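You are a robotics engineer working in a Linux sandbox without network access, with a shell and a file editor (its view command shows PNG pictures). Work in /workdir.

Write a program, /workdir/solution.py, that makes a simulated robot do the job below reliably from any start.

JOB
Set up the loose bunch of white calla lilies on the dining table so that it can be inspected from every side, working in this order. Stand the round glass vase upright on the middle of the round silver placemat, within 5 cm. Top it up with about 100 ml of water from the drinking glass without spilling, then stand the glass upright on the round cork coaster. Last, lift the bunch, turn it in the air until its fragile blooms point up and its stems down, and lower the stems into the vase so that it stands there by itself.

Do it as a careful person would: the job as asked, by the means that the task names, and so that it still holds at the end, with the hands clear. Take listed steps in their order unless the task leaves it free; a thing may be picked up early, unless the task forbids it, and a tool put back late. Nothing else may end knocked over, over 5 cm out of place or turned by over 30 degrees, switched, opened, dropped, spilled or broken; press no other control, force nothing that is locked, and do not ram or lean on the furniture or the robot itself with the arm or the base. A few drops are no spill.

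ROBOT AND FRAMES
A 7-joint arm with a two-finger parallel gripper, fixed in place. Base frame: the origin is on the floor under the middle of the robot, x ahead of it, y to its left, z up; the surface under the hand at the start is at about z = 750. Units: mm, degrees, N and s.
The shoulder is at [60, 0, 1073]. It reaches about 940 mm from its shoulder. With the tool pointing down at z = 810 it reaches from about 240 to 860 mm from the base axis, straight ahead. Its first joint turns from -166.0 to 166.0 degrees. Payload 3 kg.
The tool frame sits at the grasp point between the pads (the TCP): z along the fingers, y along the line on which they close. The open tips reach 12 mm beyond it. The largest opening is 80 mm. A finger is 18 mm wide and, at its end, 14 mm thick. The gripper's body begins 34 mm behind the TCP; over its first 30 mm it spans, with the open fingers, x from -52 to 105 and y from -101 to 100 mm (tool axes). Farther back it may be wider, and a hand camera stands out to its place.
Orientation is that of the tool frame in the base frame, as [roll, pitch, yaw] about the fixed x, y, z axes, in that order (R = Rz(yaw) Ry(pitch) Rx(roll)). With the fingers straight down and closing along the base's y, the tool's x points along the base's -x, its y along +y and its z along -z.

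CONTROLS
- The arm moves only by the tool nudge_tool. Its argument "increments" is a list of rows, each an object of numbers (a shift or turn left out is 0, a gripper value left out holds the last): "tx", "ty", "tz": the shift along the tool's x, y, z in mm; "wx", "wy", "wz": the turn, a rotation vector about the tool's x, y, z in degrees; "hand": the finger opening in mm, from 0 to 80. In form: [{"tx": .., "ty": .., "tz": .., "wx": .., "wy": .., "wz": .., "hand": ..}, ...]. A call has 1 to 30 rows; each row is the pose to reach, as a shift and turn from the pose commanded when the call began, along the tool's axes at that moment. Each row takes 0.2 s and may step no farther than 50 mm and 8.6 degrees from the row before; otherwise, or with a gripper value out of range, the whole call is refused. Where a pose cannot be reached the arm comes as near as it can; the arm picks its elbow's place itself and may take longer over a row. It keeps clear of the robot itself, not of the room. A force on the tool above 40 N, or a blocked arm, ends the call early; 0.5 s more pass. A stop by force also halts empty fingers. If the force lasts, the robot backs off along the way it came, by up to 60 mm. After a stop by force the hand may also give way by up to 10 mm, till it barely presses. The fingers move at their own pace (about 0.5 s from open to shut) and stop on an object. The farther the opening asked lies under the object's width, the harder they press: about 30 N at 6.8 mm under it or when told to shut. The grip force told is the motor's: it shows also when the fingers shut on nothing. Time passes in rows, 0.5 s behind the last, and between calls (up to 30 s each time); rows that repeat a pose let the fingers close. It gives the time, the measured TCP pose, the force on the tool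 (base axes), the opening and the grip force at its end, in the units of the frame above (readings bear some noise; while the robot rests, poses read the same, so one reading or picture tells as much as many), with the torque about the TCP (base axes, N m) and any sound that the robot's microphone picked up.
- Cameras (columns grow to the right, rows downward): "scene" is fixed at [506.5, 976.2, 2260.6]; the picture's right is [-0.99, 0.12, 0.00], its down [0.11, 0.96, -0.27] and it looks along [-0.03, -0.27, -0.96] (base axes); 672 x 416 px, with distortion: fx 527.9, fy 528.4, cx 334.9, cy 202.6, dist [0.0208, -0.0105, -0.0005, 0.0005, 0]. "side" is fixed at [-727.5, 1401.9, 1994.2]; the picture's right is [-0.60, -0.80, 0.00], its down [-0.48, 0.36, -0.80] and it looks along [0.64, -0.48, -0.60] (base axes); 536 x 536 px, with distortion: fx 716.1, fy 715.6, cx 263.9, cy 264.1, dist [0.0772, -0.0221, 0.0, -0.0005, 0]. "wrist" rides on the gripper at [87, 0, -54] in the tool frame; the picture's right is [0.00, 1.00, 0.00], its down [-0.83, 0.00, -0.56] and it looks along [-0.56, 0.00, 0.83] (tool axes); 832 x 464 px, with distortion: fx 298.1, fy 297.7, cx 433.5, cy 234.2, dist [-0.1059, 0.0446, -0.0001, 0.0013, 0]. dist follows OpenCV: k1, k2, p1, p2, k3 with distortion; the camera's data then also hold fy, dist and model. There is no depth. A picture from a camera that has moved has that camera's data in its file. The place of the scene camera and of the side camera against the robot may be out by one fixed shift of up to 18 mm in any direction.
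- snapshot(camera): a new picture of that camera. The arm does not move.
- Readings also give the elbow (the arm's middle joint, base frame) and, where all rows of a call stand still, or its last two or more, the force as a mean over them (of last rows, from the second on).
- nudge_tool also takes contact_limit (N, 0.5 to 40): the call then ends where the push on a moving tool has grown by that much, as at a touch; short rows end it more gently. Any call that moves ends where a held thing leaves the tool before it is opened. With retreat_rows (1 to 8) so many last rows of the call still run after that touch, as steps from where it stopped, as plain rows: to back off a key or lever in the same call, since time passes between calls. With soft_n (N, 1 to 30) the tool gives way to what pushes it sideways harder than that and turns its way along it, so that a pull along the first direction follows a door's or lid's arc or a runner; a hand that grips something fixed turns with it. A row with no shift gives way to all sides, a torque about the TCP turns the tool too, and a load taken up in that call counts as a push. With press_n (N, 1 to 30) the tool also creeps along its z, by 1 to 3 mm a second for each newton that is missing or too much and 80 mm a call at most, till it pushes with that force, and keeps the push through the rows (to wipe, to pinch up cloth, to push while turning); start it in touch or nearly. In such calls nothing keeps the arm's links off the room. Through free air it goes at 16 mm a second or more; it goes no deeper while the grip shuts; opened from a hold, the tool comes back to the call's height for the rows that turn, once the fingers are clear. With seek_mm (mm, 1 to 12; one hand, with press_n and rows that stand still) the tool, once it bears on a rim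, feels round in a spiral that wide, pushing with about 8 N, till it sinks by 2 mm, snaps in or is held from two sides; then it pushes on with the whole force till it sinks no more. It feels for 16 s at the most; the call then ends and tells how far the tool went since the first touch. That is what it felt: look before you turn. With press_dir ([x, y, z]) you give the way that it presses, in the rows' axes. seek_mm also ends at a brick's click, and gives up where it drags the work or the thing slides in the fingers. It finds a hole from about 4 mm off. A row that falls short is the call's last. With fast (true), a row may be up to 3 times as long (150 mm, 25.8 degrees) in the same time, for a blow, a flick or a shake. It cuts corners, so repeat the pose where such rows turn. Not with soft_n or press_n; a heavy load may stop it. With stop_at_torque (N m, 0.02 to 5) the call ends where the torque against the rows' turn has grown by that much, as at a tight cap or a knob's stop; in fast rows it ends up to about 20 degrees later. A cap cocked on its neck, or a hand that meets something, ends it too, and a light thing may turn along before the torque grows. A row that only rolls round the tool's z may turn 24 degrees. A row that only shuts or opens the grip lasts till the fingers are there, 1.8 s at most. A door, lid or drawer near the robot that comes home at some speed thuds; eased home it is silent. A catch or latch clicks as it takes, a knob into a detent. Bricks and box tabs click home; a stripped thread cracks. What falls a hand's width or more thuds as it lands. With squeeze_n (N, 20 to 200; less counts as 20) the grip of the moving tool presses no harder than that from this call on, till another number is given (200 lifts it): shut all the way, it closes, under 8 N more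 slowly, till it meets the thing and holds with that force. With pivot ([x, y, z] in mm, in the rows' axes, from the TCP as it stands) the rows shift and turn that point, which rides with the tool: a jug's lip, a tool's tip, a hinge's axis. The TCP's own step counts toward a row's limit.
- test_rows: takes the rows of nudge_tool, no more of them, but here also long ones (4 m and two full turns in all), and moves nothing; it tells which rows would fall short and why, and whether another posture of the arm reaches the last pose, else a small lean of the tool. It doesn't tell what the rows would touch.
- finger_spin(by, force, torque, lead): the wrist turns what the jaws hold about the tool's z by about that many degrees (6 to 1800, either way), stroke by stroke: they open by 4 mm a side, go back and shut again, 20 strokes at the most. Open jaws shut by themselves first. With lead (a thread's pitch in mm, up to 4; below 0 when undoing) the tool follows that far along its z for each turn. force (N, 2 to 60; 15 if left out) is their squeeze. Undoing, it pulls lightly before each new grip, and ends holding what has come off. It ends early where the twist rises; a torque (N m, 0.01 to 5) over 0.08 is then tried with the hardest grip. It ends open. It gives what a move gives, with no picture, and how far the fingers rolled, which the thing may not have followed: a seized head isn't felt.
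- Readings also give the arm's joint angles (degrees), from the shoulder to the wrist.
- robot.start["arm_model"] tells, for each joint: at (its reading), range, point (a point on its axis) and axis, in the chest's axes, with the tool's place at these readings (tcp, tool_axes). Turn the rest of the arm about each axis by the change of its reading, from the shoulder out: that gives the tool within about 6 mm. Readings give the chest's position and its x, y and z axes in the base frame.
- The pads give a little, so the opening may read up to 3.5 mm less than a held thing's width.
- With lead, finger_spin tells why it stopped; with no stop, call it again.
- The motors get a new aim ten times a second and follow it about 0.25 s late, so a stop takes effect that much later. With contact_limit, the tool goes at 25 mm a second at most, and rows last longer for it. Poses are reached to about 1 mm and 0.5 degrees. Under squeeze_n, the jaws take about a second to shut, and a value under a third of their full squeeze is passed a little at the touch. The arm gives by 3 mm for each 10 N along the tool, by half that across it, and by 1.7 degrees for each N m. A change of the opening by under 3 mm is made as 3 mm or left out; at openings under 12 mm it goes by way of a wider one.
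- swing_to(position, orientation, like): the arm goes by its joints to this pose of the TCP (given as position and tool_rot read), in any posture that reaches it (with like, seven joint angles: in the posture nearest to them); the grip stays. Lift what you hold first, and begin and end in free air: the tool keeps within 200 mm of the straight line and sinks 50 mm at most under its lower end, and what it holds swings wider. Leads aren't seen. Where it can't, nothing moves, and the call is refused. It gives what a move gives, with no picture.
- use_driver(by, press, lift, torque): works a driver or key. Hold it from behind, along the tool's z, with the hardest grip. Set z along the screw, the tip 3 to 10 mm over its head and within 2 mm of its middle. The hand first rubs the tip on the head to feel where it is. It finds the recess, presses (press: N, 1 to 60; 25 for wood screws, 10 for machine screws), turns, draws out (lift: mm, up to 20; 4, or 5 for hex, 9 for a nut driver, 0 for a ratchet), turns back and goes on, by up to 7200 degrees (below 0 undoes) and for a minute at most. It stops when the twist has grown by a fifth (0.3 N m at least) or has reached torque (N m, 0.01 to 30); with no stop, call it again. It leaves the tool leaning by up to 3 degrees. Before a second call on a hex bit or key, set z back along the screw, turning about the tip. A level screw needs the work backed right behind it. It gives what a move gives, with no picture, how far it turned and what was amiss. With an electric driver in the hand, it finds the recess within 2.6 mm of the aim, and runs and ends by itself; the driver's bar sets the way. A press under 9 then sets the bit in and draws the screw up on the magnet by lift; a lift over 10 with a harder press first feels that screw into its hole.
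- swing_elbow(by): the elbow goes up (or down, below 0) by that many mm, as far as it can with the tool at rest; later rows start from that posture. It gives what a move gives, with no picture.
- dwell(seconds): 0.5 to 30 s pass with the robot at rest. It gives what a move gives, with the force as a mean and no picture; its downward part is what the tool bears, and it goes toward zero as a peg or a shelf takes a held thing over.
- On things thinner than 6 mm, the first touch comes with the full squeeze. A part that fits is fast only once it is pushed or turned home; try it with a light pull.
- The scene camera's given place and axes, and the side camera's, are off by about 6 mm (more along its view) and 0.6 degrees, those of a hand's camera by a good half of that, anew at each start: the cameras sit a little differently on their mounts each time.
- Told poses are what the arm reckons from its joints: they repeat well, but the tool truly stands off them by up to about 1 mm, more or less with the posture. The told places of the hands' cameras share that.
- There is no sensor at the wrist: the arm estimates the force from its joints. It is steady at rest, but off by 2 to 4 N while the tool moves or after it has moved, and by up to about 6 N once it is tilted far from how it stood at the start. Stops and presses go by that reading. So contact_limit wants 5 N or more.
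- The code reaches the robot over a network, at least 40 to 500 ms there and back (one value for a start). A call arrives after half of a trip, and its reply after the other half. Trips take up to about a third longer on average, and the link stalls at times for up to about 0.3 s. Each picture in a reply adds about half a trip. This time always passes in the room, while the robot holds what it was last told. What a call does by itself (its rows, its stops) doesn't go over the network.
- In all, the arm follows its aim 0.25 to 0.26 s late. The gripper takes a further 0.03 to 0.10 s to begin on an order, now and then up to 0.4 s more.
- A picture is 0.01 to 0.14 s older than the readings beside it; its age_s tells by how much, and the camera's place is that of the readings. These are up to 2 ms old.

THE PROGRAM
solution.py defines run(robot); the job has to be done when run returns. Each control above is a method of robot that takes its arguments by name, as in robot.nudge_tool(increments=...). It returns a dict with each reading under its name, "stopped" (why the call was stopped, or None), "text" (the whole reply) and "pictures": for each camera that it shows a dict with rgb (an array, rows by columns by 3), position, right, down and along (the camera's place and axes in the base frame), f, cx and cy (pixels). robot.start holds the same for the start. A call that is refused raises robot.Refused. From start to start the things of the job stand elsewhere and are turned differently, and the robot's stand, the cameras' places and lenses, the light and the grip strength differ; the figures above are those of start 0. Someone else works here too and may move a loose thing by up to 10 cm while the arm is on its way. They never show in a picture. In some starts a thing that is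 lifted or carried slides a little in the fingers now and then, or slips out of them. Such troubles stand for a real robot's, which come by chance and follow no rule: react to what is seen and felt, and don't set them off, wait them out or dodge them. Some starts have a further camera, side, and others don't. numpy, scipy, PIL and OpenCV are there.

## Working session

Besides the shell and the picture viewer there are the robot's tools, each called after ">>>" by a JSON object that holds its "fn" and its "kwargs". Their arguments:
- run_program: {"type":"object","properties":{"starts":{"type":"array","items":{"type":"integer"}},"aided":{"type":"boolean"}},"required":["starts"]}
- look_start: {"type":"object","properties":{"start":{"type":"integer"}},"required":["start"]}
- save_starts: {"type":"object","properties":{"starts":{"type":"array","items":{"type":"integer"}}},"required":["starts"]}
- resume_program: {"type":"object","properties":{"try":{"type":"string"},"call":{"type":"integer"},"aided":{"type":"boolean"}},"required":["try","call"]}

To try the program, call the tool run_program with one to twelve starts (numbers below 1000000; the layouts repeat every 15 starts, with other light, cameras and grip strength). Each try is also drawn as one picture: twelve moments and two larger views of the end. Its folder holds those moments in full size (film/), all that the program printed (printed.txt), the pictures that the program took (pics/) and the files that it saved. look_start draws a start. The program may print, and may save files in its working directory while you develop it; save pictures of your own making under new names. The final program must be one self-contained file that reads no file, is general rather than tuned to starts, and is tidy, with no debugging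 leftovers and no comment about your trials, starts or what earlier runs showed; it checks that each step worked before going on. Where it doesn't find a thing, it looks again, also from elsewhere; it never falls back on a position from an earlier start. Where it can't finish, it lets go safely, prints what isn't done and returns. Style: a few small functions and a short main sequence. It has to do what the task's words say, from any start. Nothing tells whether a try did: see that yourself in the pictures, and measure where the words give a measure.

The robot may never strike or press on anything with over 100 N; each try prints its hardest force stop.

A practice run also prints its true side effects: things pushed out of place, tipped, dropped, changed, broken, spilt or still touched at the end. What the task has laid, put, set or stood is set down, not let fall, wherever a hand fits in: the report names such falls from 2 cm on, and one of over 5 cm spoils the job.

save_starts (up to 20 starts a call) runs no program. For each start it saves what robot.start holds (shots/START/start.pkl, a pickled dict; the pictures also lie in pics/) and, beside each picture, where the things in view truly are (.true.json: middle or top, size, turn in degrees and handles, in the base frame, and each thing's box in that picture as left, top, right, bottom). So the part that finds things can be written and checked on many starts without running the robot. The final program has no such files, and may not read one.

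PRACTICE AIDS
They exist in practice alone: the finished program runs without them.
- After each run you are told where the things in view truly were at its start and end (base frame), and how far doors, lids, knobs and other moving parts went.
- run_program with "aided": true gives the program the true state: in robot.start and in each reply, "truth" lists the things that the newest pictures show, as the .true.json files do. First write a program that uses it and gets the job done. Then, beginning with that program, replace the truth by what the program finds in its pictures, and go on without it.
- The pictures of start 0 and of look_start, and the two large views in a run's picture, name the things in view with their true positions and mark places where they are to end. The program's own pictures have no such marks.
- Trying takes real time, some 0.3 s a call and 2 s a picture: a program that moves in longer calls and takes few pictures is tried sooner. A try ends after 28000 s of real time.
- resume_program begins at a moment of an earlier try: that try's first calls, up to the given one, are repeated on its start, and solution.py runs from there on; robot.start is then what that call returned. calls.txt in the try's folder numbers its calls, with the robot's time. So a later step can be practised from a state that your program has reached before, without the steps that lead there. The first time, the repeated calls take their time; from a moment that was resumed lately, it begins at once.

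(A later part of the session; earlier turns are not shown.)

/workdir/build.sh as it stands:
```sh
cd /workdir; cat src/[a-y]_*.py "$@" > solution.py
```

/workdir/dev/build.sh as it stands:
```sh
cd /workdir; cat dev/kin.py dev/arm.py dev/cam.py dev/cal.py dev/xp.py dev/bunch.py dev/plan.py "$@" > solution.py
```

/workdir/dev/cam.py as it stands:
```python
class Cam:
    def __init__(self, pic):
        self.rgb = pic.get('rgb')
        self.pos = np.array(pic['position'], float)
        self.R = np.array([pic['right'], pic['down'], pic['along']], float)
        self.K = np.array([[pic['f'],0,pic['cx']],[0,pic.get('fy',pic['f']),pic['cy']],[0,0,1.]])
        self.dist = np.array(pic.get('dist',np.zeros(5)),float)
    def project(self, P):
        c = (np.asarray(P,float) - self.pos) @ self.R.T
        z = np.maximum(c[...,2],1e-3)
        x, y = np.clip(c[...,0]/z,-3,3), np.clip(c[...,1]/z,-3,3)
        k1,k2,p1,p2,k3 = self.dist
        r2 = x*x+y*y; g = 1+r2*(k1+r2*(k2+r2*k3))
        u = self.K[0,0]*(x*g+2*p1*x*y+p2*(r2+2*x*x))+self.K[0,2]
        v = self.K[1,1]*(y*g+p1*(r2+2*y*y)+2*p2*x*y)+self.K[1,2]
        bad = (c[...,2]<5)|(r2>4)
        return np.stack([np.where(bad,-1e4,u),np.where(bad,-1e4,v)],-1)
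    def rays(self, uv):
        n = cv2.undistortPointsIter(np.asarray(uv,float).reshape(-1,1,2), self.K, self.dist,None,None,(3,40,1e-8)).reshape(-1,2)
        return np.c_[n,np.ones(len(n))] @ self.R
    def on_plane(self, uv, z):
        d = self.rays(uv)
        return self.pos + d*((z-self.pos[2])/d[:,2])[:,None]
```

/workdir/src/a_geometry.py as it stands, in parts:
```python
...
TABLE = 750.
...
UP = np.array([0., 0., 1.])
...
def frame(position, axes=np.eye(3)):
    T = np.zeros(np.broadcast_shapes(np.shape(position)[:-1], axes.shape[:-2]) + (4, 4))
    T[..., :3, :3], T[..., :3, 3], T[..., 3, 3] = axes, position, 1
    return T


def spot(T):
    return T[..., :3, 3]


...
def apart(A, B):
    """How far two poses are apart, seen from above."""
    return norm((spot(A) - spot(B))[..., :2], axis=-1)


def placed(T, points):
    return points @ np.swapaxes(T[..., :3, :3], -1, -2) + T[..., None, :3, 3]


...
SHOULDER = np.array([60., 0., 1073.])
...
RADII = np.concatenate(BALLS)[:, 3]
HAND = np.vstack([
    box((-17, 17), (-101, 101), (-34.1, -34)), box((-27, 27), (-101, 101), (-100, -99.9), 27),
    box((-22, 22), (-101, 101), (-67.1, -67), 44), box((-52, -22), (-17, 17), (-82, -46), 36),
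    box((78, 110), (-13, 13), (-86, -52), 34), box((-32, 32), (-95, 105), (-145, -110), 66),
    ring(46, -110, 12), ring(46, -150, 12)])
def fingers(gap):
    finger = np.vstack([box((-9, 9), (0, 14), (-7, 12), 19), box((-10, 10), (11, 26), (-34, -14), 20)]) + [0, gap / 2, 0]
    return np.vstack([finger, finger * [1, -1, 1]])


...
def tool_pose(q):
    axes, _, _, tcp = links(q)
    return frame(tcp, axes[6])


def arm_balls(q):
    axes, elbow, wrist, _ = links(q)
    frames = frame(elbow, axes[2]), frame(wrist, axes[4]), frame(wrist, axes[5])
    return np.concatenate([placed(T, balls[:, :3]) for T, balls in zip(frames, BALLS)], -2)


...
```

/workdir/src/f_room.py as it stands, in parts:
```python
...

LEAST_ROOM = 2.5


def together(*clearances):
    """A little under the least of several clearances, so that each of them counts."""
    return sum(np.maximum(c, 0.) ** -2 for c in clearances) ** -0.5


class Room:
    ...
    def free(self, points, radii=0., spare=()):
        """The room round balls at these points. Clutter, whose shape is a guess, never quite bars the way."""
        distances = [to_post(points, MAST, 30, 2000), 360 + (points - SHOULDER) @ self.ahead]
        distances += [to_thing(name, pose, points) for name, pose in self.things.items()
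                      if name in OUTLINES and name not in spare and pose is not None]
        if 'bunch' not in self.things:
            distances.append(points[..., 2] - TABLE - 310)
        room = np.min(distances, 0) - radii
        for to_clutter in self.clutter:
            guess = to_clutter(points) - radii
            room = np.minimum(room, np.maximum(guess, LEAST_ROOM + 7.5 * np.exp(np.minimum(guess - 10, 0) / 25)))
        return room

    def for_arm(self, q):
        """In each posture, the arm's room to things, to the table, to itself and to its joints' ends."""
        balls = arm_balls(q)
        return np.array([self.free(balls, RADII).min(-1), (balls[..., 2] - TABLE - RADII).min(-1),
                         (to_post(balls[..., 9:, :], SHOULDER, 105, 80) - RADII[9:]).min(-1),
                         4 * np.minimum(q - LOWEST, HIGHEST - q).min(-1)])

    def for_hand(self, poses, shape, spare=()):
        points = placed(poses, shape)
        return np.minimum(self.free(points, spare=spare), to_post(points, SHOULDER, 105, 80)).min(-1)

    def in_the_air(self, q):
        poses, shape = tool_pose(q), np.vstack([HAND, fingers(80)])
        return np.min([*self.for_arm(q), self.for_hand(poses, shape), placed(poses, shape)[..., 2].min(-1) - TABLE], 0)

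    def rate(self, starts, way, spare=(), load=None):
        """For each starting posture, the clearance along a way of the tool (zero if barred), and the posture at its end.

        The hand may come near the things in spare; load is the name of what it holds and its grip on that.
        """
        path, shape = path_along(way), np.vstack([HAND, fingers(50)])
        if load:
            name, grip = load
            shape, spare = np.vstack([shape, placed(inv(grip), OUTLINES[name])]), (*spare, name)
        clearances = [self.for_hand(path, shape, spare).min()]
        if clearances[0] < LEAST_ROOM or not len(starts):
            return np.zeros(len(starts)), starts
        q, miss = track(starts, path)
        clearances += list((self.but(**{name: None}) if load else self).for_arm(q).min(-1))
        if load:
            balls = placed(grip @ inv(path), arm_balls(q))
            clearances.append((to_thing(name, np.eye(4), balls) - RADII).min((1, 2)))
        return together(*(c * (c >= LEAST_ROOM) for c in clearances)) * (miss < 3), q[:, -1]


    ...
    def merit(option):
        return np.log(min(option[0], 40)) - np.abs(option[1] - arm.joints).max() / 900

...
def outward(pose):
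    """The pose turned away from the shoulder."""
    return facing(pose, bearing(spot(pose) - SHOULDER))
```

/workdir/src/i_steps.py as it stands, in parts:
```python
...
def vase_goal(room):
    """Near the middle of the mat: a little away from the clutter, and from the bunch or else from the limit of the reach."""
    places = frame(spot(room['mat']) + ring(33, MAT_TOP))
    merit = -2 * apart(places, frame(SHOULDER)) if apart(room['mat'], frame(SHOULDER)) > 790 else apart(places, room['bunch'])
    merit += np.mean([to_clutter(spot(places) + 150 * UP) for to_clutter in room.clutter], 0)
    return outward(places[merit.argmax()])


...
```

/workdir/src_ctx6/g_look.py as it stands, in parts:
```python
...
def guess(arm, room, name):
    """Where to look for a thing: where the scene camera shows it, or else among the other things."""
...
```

```bash
cd /workdir; export OMP_NUM_THREADS=1 OPENBLAS_NUM_THREADS=1; cat > dev/sub.py <<'E'
def sub(p,*pairs):
    p='/workdir/src/'+p; s=open(p).read()
    for a,b in pairs:
        if isinstance(a,tuple):
            i=s.index(a[0]); j=s.index(a[1],i) if a[1] else len(s); s=s[:i]+b+s[j:]
        else:
            assert s.count(a)==1,(p,s.count(a),a); s=s.replace(a,b)
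    open(p,'w').write(s)
E
python3 - <<'E'
exec(open('/workdir/dev/sub.py').read())
sub('f_room.py',
("LEAST_ROOM = 2.5\n\n\ndef together(","def together("),
("""        \"\"\"The room round balls at these points. Clutter, whose shape is a guess, never quite bars the way.\"\"\"""","""        \"\"\"The room round balls at these points, as far as it is known.\"\"\""""),
(("        room = np.min(distances, 0) - radii","    def for_arm"),'''        return np.min(distances, 0) - radii

    def to_clutter(self, points, radii=0.):
        """The least room between balls at these points and the clutter, whose shape is a guess."""
        return (np.min([points[..., 2], *(distance(points) for distance in self.clutter)], 0) - radii).min(-1)

'''),
(("    def in_the_air","    def rate"),'''    def in_the_air(self, q):
        poses, shape = tool_pose(q), np.vstack([HAND, fingers(80)])
        guessed = np.minimum(self.to_clutter(arm_balls(q), RADII), self.to_clutter(placed(poses, shape)))
        over_table = placed(poses, shape)[..., 2].min(-1) - TABLE
        return np.min([*self.for_arm(q), self.for_hand(poses, shape), over_table, np.maximum(guessed, 20)], 0)

'''),
("""        The hand may come near the things in spare; load is the name of what it holds and its grip on that.
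""","""        The hand may come near the things in spare; load is the name of what it holds and its grip on that.
        Clutter bars no way, but one that comes close to it counts for less.
"""),
("if clearances[0] < LEAST_ROOM or","if clearances[0] < 2.5 or"),
("        return together(*(c * (c >= LEAST_ROOM) for c in clearances)) * (miss < 3), q[:, -1]",
"""        guessed = np.minimum(self.to_clutter(arm_balls(q), RADII).min(-1), self.to_clutter(placed(path, shape)).min())
        worth = (miss < 3) * (0.12 + 0.88 / (1 + np.exp(-guessed / 15)))
        return worth * together(*(c * (c >= 2.5) for c in clearances)), q[:, -1]"""),
)
sub('i_steps.py',
("""    merit = -2 * apart(places, frame(SHOULDER)) if apart(room['mat'], frame(SHOULDER)) > 790 else apart(places, room['bunch'])
    merit += np.mean([to_clutter(spot(places) + 150 * UP) for to_clutter in room.clutter], 0)
    return outward(places[merit.argmax()])""",
"""    merit = -apart(places, frame(SHOULDER)) if apart(room['mat'], frame(SHOULDER)) > 790 else apart(places, room['bunch'])
    return outward(places[np.argmax(1.7 * merit + room.to_clutter(spot(places)[:, None] + 150 * UP))])"""))
E
(python3 dev/k13.py 12,27,42,57,72,87,102,0,1,2 > /tmp/a.txt & python3 dev/k13.py 3,4,5,6,7,8,9,10,11,13,14,18 > /tmp/b.txt; wait); cat /tmp/a.txt /tmp/b.txt
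```

```text
12 vase 8.0 [94 66] | glass 2.2 az 29 pour 90/0 4.8 down 75 3.2 [133 140] | bunch 3.6 grip 88 seat 85 1.8 [67 28] 20 18s
27 vase 8.0 [94 66] | glass 10.1 az 14 pour 90/0 12.6 down 14 21.6 [133 140] | bunch 4.5 grip 88 seat 85 2.3 [67 28] 20 10s
42 vase 7.0 [94 69] | glass 2.2 az 29 pour 90/0 5.0 down 75 3.3 [134 144] | bunch 3.9 grip 88 seat 85 2.0 [67 28] 23 17s
57 vase 7.0 [94 69] | glass 2.3 az 29 pour 90/0 6.5 down 75 3.3 [134 144] | bunch 3.1 grip 88 seat 85 1.6 [67 28] 23 18s
72 vase 8.1 [94 66] | glass 2.2 az 29 pour 90/0 4.8 down 75 3.3 [133 140] | bunch 4.9 grip 88 seat 85 2.5 [67 28] 20 18s
87 vase 6.9 [94 69] | glass 2.4 az 29 pour 90/0 7.4 down 75 3.4 [133 144] | bunch 3.0 grip 88 seat 85 1.5 [67 28] 23 17s
102 vase 8.0 [94 66] | glass 2.3 az 29 pour 90/0 6.1 down 75 3.2 [132 140] | bunch 4.5 grip 88 seat 85 2.3 [67 28] 20 17s
 0 vase 33.0 [147 140] | glass 14.4 az -165 pour -255/0 21.3 down -165 24.7 [208 162] | bunch 8.2 grip 17 seat 15 5.1 [124  55] 20 6s
 1 vase 21.2 [147 109] | glass 13.5 az 150 pour 120/0 20.7 down 150 23.7 [196 150] | bunch 8.5 grip 17 seat 20 5.4 [118  50] 20 5s
 2 vase 31.6 [147 140] | glass 14.4 az -59 pour 0/0 20.8 down -59 26.3 [198 159] | bunch 8.5 grip 17 seat 25 5.4 [112  43] 27 5s
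 3 vase 22.4 [147 107] | glass 13.3 az 135 pour 120/0 20.0 down 150 21.9 [196 150] | bunch 8.0 grip 17 seat 15 5.0 [124  55] 20 7s
 4 vase 26.2 [147 110] | glass 12.0 az 150 pour 135/0 15.8 down 150 24.3 [181 121] | bunch 7.8 grip 17 seat 25 4.8 [112  43] 27 6s
 5 vase 23.3 [147 115] | glass 11.6 az 29 pour 29/0 19.6 down 75 16.7 [179 150] | bunch 8.5 grip 17 seat -340 5.5 [116  50] 20 6s
 6 vase 32.7 [147 140] | glass 13.6 az 150 pour 120/0 18.9 down 150 25.4 [196 150] | bunch 8.4 grip 17 seat 20 5.3 [118  50] 20 7s
 7 vase 32.4 [147 140] | glass 13.4 az 180 pour 135/0 20.0 down 180 22.4 [181 121] | bunch 8.2 grip 17 seat 15 5.1 [120  55] 20 6s
 8 vase 32.7 [147 140] | glass 13.0 az 180 pour 120/0 20.7 down 180 23.9 [196 150] | bunch 8.4 grip 17 seat 25 5.4 [112  43] 27 5s
 9 vase 20.4 [147 112] | glass 13.5 az 150 pour 120/0 20.7 down 150 23.4 [196 150] | bunch 8.5 grip 17 seat 25 5.4 [112  43] 27 8s
10 vase 27.8 [147 140] | glass 12.1 az 75 pour 45/0 17.7 down 75 22.6 [181 121] | bunch 7.9 grip 17 seat -340 4.9 [116  50] 20 5s
11 vase 31.7 [147 140] | glass 12.1 az 105 pour 105/0 20.1 down 150 18.7 [208 162] | bunch 8.0 grip 17 seat 15 5.0 [124  55] 20 4s
13 vase 26.0 [147 110] | glass 13.7 az 165 pour 120/0 20.0 down 165 24.1 [196 150] | bunch 8.3 grip 17 seat 25 5.2 [112  43] 27 5s
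14 vase 15.5 [147 116] | glass 9.9 az 150 pour 150/0 14.5 down 150 15.9 [164  97] | bunch 8.1 grip 17 seat 20 5.1 [109  50] 20 7s
18 vase 22.4 [147 107] | glass 13.3 az 135 pour 120/0 20.0 down 150 21.9 [196 150] | bunch 8.0 grip 17 seat 15 5.0 [124  55] 20 7s
```

```bash
cd /workdir; sh build.sh src/z_log.py; python3 -c "import solution"
```

```text
(no output)
```

>>> {"fn": "run_program", "kwargs": {"starts": [27,42,18,25,22,23], "aided": true}}

```text
start 27: the program ran to its end; ended at 428 s after 259 calls; force stops 0; side effects: none; picture: runs/036_start27/film.png
truly, at the start (base frame, mm): glass vase middle [750.0, 160.0, 805.0], turned 0.0 degrees; round placemat middle [766.0, 466.0, 751.0], turned 0.0 degrees; drinking glass middle [944.0, -27.0, 805.0], turned 171.0 degrees; cork coaster middle [828.0, -59.0, 753.0], turned -165.0 degrees; calla lily bunch middle [408.0, 249.0, 903.0], turned 0.0 degrees; glass vase top [750.0, 160.0, 757.0], turned 0.0 degrees; notebook middle [570.0, -190.0, 756.0], turned -80.0 degrees
truly, at the end (base frame, mm): glass vase middle [753.0, 442.0, 806.0], turned 22.0 degrees; round placemat middle [766.0, 466.0, 751.0], turned 0.0 degrees; drinking glass middle [825.0, -53.0, 811.0], turned -143.0 degrees; cork coaster middle [828.0, -59.0, 753.0], turned -165.0 degrees; calla lily bunch middle [781.0, 427.0, 911.0], turned 92.0 degrees; glass vase top [753.0, 442.0, 759.0], turned 22.0 degrees
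truly, parts that move: dial turns from 0 (shut) to 355 (open) degrees: 0 at the start, 0 to 0 on the way, 0 at the end; escape key slides from 0 (shut) to 2 (open) mm: -0 at the start, -0 to -0 on the way, -0 at the end; grave key slides from 0 (shut) to 2 (open) mm: -0 at the start, -0 to -0 on the way, -0 at the end; dim key slides from 0 (shut) to 2 (open) mm: -0 at the start, -0 to -0 on the way, -0 at the end; 1 key slides from 0 (shut) to 2 (open) mm: -0 at the start, -0 to -0 on the way, -0 at the end; tab key slides from 0 (shut) to 2 (open) mm: -0 at the start, -0 to -0 on the way, -0 at the end; bright key slides from 0 (shut) to 2 (open) mm: -0 at the start, -0 to -0 on the way, -0 at the end; 2 key slides from 0 (shut) to 2 (open) mm: -0 at the start, -0 to -0 on the way, -0 at the end
Trying again: there is no room to seat the bunch.
Done; 91 ml went into the vase.
water [151, 60] slip {'vase': '0mm 0°', 'glass': '30mm 3°', 'bunch': '0mm 9°'} pics 98

start 42: the program ran to its end; ended at 457 s after 240 calls; force stops 0; side effects: none; picture: runs/036_start42/film.png
truly, at the start (base frame, mm): glass vase middle [750.0, 160.0, 805.0], turned 0.0 degrees; round placemat middle [766.0, 466.0, 751.0], turned 0.0 degrees; drinking glass middle [944.0, -27.0, 805.0], turned 171.0 degrees; cork coaster middle [828.0, -59.0, 753.0], turned -165.0 degrees; calla lily bunch middle [408.0, 249.0, 903.0], turned 0.0 degrees; glass vase top [750.0, 160.0, 757.0], turned 0.0 degrees; microphone head middle [320.0, -350.0, 892.0], turned to 0.0 degrees (shut 0.0, open 60.0); clicker next button middle [330.0, -200.0, 768.0], slid to -0.0 (shut 0.0, open 2.0); clicker back button middle [306.0, -200.0, 768.0], slid to -0.0 (shut 0.0, open 2.0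); slide clicker middle [300.0, -200.0, 759.0], turned 0.0 degrees; USB stick middle [400.0, -200.0, 754.0], turned 0.0 degrees; desk microphone middle [320.0, -350.0, 813.0], turned 0.0 degrees; notebook middle [570.0, -190.0, 756.0], turned -80.0 degrees; ring light head middle [350.0, -600.0, 1133.0], turned to 0.0 degrees (shut 0.0, open 45.0)
truly, at the end (base frame, mm): glass vase middle [751.0, 435.0, 806.0], turned 19.0 degrees; round placemat middle [766.0, 466.0, 751.0], turned 0.0 degrees; drinking glass middle [829.0, -63.0, 811.0], turned -144.0 degrees; cork coaster middle [828.0, -59.0, 753.0], turned -165.0 degrees; calla lily bunch middle [752.0, 423.0, 911.0], turned 86.0 degrees; glass vase top [751.0, 435.0, 759.0], turned 19.0 degrees; pen middle [715.0, -170.0, 755.0], turned 102.0 degrees; notebook middle [570.0, -190.0, 756.0], turned -80.0 degrees; mobile phone middle [825.0, -200.0, 754.0], turned -69.0 degrees; USB stick middle [400.0, -200.0, 754.0], turned 0.0 degrees; dial middle [940.0, -190.0, 798.0], turned to 0.0 degrees (shut 0.0, open 355.0)
truly, parts that move: microphone head turns from 0 (shut) to 60 (open) degrees: 0 at the start, 0 to 0 on the way, 0 at the end; clicker next button slides from 0 (shut) to 2 (open) mm: -0 at the start, -0 to -0 on the way, -0 at the end; clicker back button slides from 0 (shut) to 2 (open) mm: -0 at the start, -0 to -0 on the way, -0 at the end; ring light head turns from 0 (shut) to 45 (open) degrees: 0 at the start, 0 to 0 on the way, 0 at the end; dial turns from 0 (shut) to 355 (open) degrees: 0 at the start, 0 to 0 on the way, 0 at the end; escape key slides from 0 (shut) to 2 (open) mm: -0 at the start, -0 to -0 on the way, -0 at the end; grave key slides from 0 (shut) to 2 (open) mm: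 -0 at the start, -0 to -0 on the way, -0 at the end; dim key slides from 0 (shut) to 2 (open) mm: -0 at the start, -0 to -0 on the way, -0 at the end
Done; 101 ml went into the vase.
water [140, 39] slip {'vase': '0mm 0°', 'glass': '1mm 1°', 'bunch': '0mm 1°'} pics 94

start 18: the program ran to its end; ended at 322 s after 218 calls; force stops 0; side effects: none; picture: runs/036_start18/film.png
truly, at the start (base frame, mm): glass vase middle [310.0, 500.0, 805.0], turned -90.0 degrees; round placemat middle [616.0, 484.0, 751.0], turned -90.0 degrees; drinking glass middle [257.0, 369.0, 805.0], turned -83.0 degrees; cork coaster middle [107.0, 312.0, 753.0], turned 43.0 degrees; calla lily bunch middle [399.0, 842.0, 903.0], turned -90.0 degrees; glass vase top [310.0, 500.0, 757.0], turned -90.0 degrees
truly, at the end (base frame, mm): glass vase middle [611.0, 451.0, 806.0], turned -111.0 degrees; round placemat middle [616.0, 484.0, 751.0], turned -90.0 degrees; drinking glass middle [109.0, 313.0, 811.0], turned -83.0 degrees; cork coaster middle [107.0, 312.0, 753.0], turned 43.0 degrees; calla lily bunch middle [609.0, 464.0, 911.0], turned -74.0 degrees; glass vase top [611.0, 451.0, 759.0], turned -111.0 degrees; pen middle [-20.0, 535.0, 755.0], turned 12.0 degrees; dial middle [-40.0, 310.0, 798.0], turned to 0.0 degrees (shut 0.0, open 355.0); mobile phone middle [-50.0, 425.0, 754.0], turned -159.0 degrees; kitchen timer middle [-40.0, 310.0, 767.0], turned 180.0 degrees
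truly, parts that move: dial turns from 0 (shut) to 355 (open) degrees: 0 at the start, 0 to 0 on the way, 0 at the end; grave key slides from 0 (shut) to 2 (open) mm: -0 at the start, -0 to -0 on the way, -0 at the end; 1 key slides from 0 (shut) to 2 (open) mm: -0 at the start, -0 to -0 on the way, -0 at the end; tab key slides from 0 (shut) to 2 (open) mm: -0 at the start, -0 to -0 on the way, -0 at the end; 2 key slides from 0 (shut) to 2 (open) mm: -0 at the start, -0 to -0 on the way, -0 at the end; caps lock key slides from 0 (shut) to 2 (open) mm: -0 at the start, -0 to -0 on the way, -0 at the end; Q key slides from 0 (shut) to 2 (open) mm: -0 at the start, -0 to -0 on the way, -0 at the end; 3 key slides from 0 (shut) to 2 (open) mm: -0 at the start, -0 to -0 on the way, -0 at the end
Done; 103 ml went into the vase.
water [145, 42] slip {'vase': '0mm 0°', 'glass': '2mm 1°', 'bunch': '0mm 4°'} pics 87

start 25: the program ran to its end; ended at 342 s after 233 calls; force stops 0; side effects: none; picture: runs/036_start25/film.png
truly, at the start (base frame, mm): glass vase middle [500.0, -160.0, 805.0], turned 180.0 degrees; round placemat middle [484.0, -466.0, 751.0], turned 180.0 degrees; drinking glass middle [326.0, -155.0, 805.0], turned 18.0 degrees; cork coaster middle [388.0, 12.0, 753.0], turned -42.0 degrees; calla lily bunch middle [842.0, -249.0, 903.0], turned 180.0 degrees; glass vase top [500.0, -160.0, 757.0], turned 180.0 degrees
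truly, at the end (base frame, mm): glass vase middle [451.0, -463.0, 806.0], turned 150.0 degrees; round placemat middle [484.0, -466.0, 751.0], turned 180.0 degrees; drinking glass middle [392.0, 13.0, 811.0], turned 24.0 degrees; cork coaster middle [388.0, 12.0, 753.0], turned -42.0 degrees; calla lily bunch middle [461.0, -455.0, 912.0], turned -152.0 degrees; glass vase top [451.0, -463.0, 759.0], turned 150.0 degrees; dial middle [310.0, 190.0, 798.0], turned to 0.0 degrees (shut 0.0, open 355.0); kitchen timer middle [310.0, 190.0, 767.0], turned 90.0 degrees; mobile phone middle [425.0, 200.0, 754.0], turned 111.0 degrees; pen middle [535.0, 170.0, 755.0], turned -78.0 degrees
truly, parts that move: dial turns from 0 (shut) to 355 (open) degrees: 0 at the start, 0 to 0 on the way, 0 at the end; escape key slides from 0 (shut) to 2 (open) mm: -0 at the start, -0 to -0 on the way, -0 at the end; grave key slides from 0 (shut) to 2 (open) mm: -0 at the start, -0 to -0 on the way, -0 at the end; dim key slides from 0 (shut) to 2 (open) mm: -0 at the start, -0 to -0 on the way, -0 at the end; 1 key slides from 0 (shut) to 2 (open) mm: -0 at the start, -0 to -0 on the way, -0 at the end; tab key slides from 0 (shut) to 2 (open) mm: -0 at the start, -0 to -0 on the way, -0 at the end; bright key slides from 0 (shut) to 2 (open) mm: -0 at the start, -0 to -0 on the way, -0 at the end; 2 key slides from 0 (shut) to 2 (open) mm: -0 at the start, -0 to -0 on the way, -0 at the end
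Done; 99 ml went into the vase.
water [155, 55] slip {'vase': '0mm 0°', 'glass': '5mm 5°', 'bunch': '0mm 9°'} pics 91

start 22: the program ran to its end; ended at 1068 s after 482 calls; force stops 1, the hardest at 40 N; side effects: lilies on the floor; picture: runs/036_start22/film.png
truly, at the start (base frame, mm): glass vase middle [210.0, 500.0, 805.0], turned -90.0 degrees; round placemat middle [516.0, 484.0, 751.0], turned -90.0 degrees; drinking glass middle [58.0, 333.0, 805.0], turned -18.0 degrees; cork coaster middle [30.0, 477.0, 753.0], turned -11.0 degrees; calla lily bunch middle [299.0, 842.0, 903.0], turned -90.0 degrees; glass vase top [210.0, 500.0, 757.0], turned -90.0 degrees
truly, at the end (base frame, mm): glass vase middle [542.0, 437.0, 806.0], turned -105.0 degrees; round placemat middle [516.0, 484.0, 751.0], turned -90.0 degrees; drinking glass middle [27.0, 478.0, 811.0], turned -25.0 degrees; cork coaster middle [30.0, 477.0, 753.0], turned -11.0 degrees; calla lily bunch middle [345.0, -36.0, 98.0], turned 160.0 degrees; glass vase top [542.0, 437.0, 759.0], turned -105.0 degrees; dial middle [-140.0, 310.0, 798.0], turned to 0.0 degrees (shut 0.0, open 355.0); kitchen timer middle [-140.0, 310.0, 767.0], turned 180.0 degrees; mobile phone middle [-150.0, 425.0, 754.0], turned -159.0 degrees; pen middle [-120.0, 535.0, 755.0], turned 12.0 degrees
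truly, parts that move: laptop lid turns from 0 (shut) to 105 (open) degrees: 101.5 at the start, 101.5 to 101.6 on the way, 101.6 at the end; escape key slides from 0 (shut) to 2 (open) mm: -0 at the start, -0 to -0 on the way, -0 at the end; grave key slides from 0 (shut) to 2 (open) mm: -0 at the start, -0 to -0 on the way, -0 at the end; dim key slides from 0 (shut) to 2 (open) mm: -0 at the start, -0 to -0 on the way, -0 at the end; dial turns from 0 (shut) to 355 (open) degrees: 0 at the start, 0 to 0 on the way, 0 at the end; 1 key slides from 0 (shut) to 2 (open) mm: -0 at the start, -0 to -0 on the way, -0 at the end; tab key slides from 0 (shut) to 2 (open) mm: -0 at the start, -0 to -0 on the way, -0 at the end; bright key slides from 0 (shut) to 2 (open) mm: -0 at the start, -0 to -0 on the way, -0 at the end
Trying again: the bunch is not in the fingers.
MOVED vase [ 29. -12.   0.] in bunch t 480.2 tcp [ 354.  457. 1062.] from [513.0, 449.0, 806.0] yaw -119.0 -104.0 pic 98
STOP bunch 486.9 the force on the tool passed its limit at 40 N (the readings are from after the stop); the [ 453.  462. 1115.] [1.5, 2.3, -1.3]
Trying again: the force on the tool passed its limit at 40 N (the readings are from after the stop); the commanded pose is now the measured one.
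Trying again: the bunch is not to be seen standing anywhere.
Trying again: the bunch is not to be seen standing anywhere.
Trying again: the bunch is not to be seen standing anywhere.
Trying again: the bunch is not to be seen standing anywhere.
Trying again: the bunch is not to be seen standing anywhere.
Trying again: the bunch is not to be seen standing anywhere.
Trying again: the bunch is not to be seen standing anywhere.
Trying again: the bunch is not to be seen standing anywhere.
Not done: stand the vase on the mat, stand the bunch in the vase
water [139, 35] slip {'vase': '0mm 0°', 'glass': '28mm 0°', 'bunch': '0mm 13°'} pics 196

start 23: the program ran to its end; ended at 406 s after 207 calls; force stops 0; side effects: none; picture: runs/036_start23/film.png
truly, at the start (base frame, mm): glass vase middle [260.0, 500.0, 805.0], turned -90.0 degrees; round placemat middle [566.0, 484.0, 751.0], turned -90.0 degrees; drinking glass middle [254.0, 293.0, 805.0], turned -105.0 degrees; cork coaster middle [79.0, 346.0, 753.0], turned 18.0 degrees; calla lily bunch middle [349.0, 842.0, 903.0], turned -90.0 degrees; glass vase top [260.0, 500.0, 757.0], turned -90.0 degrees
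truly, at the end (base frame, mm): glass vase middle [571.0, 451.0, 806.0], turned -116.0 degrees; round placemat middle [566.0, 484.0, 751.0], turned -90.0 degrees; drinking glass middle [78.0, 347.0, 811.0], turned -111.0 degrees; cork coaster middle [79.0, 346.0, 753.0], turned 18.0 degrees; calla lily bunch middle [569.0, 460.0, 912.0], turned -67.0 degrees; glass vase top [571.0, 451.0, 759.0], turned -116.0 degrees; dial middle [-90.0, 310.0, 798.0], turned to 0.0 degrees (shut 0.0, open 355.0); kitchen timer middle [-90.0, 310.0, 767.0], turned 180.0 degrees; mobile phone middle [-100.0, 425.0, 754.0], turned -159.0 degrees; pen middle [-70.0, 535.0, 755.0], turned 12.0 degrees
truly, parts that move: dial turns from 0 (shut) to 355 (open) degrees: 0 at the start, 0 to 0 on the way, 0 at the end; escape key slides from 0 (shut) to 2 (open) mm: -0 at the start, -0 to -0 on the way, -0 at the end; grave key slides from 0 (shut) to 2 (open) mm: -0 at the start, -0 to -0 on the way, -0 at the end; dim key slides from 0 (shut) to 2 (open) mm: -0 at the start, -0 to -0 on the way, -0 at the end; 1 key slides from 0 (shut) to 2 (open) mm: -0 at the start, -0 to -0 on the way, -0 at the end; tab key slides from 0 (shut) to 2 (open) mm: -0 at the start, -0 to -0 on the way, -0 at the end; bright key slides from 0 (shut) to 2 (open) mm: -0 at the start, -0 to -0 on the way, -0 at the end; 2 key slides from 0 (shut) to 2 (open) mm: -0 at the start, -0 to -0 on the way, -0 at the end
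Done; 95 ml went into the vase.
water [152, 57] slip {'vase': '0mm 0°', 'glass': '3mm 9°', 'bunch': '0mm 13°'} pics 80
```

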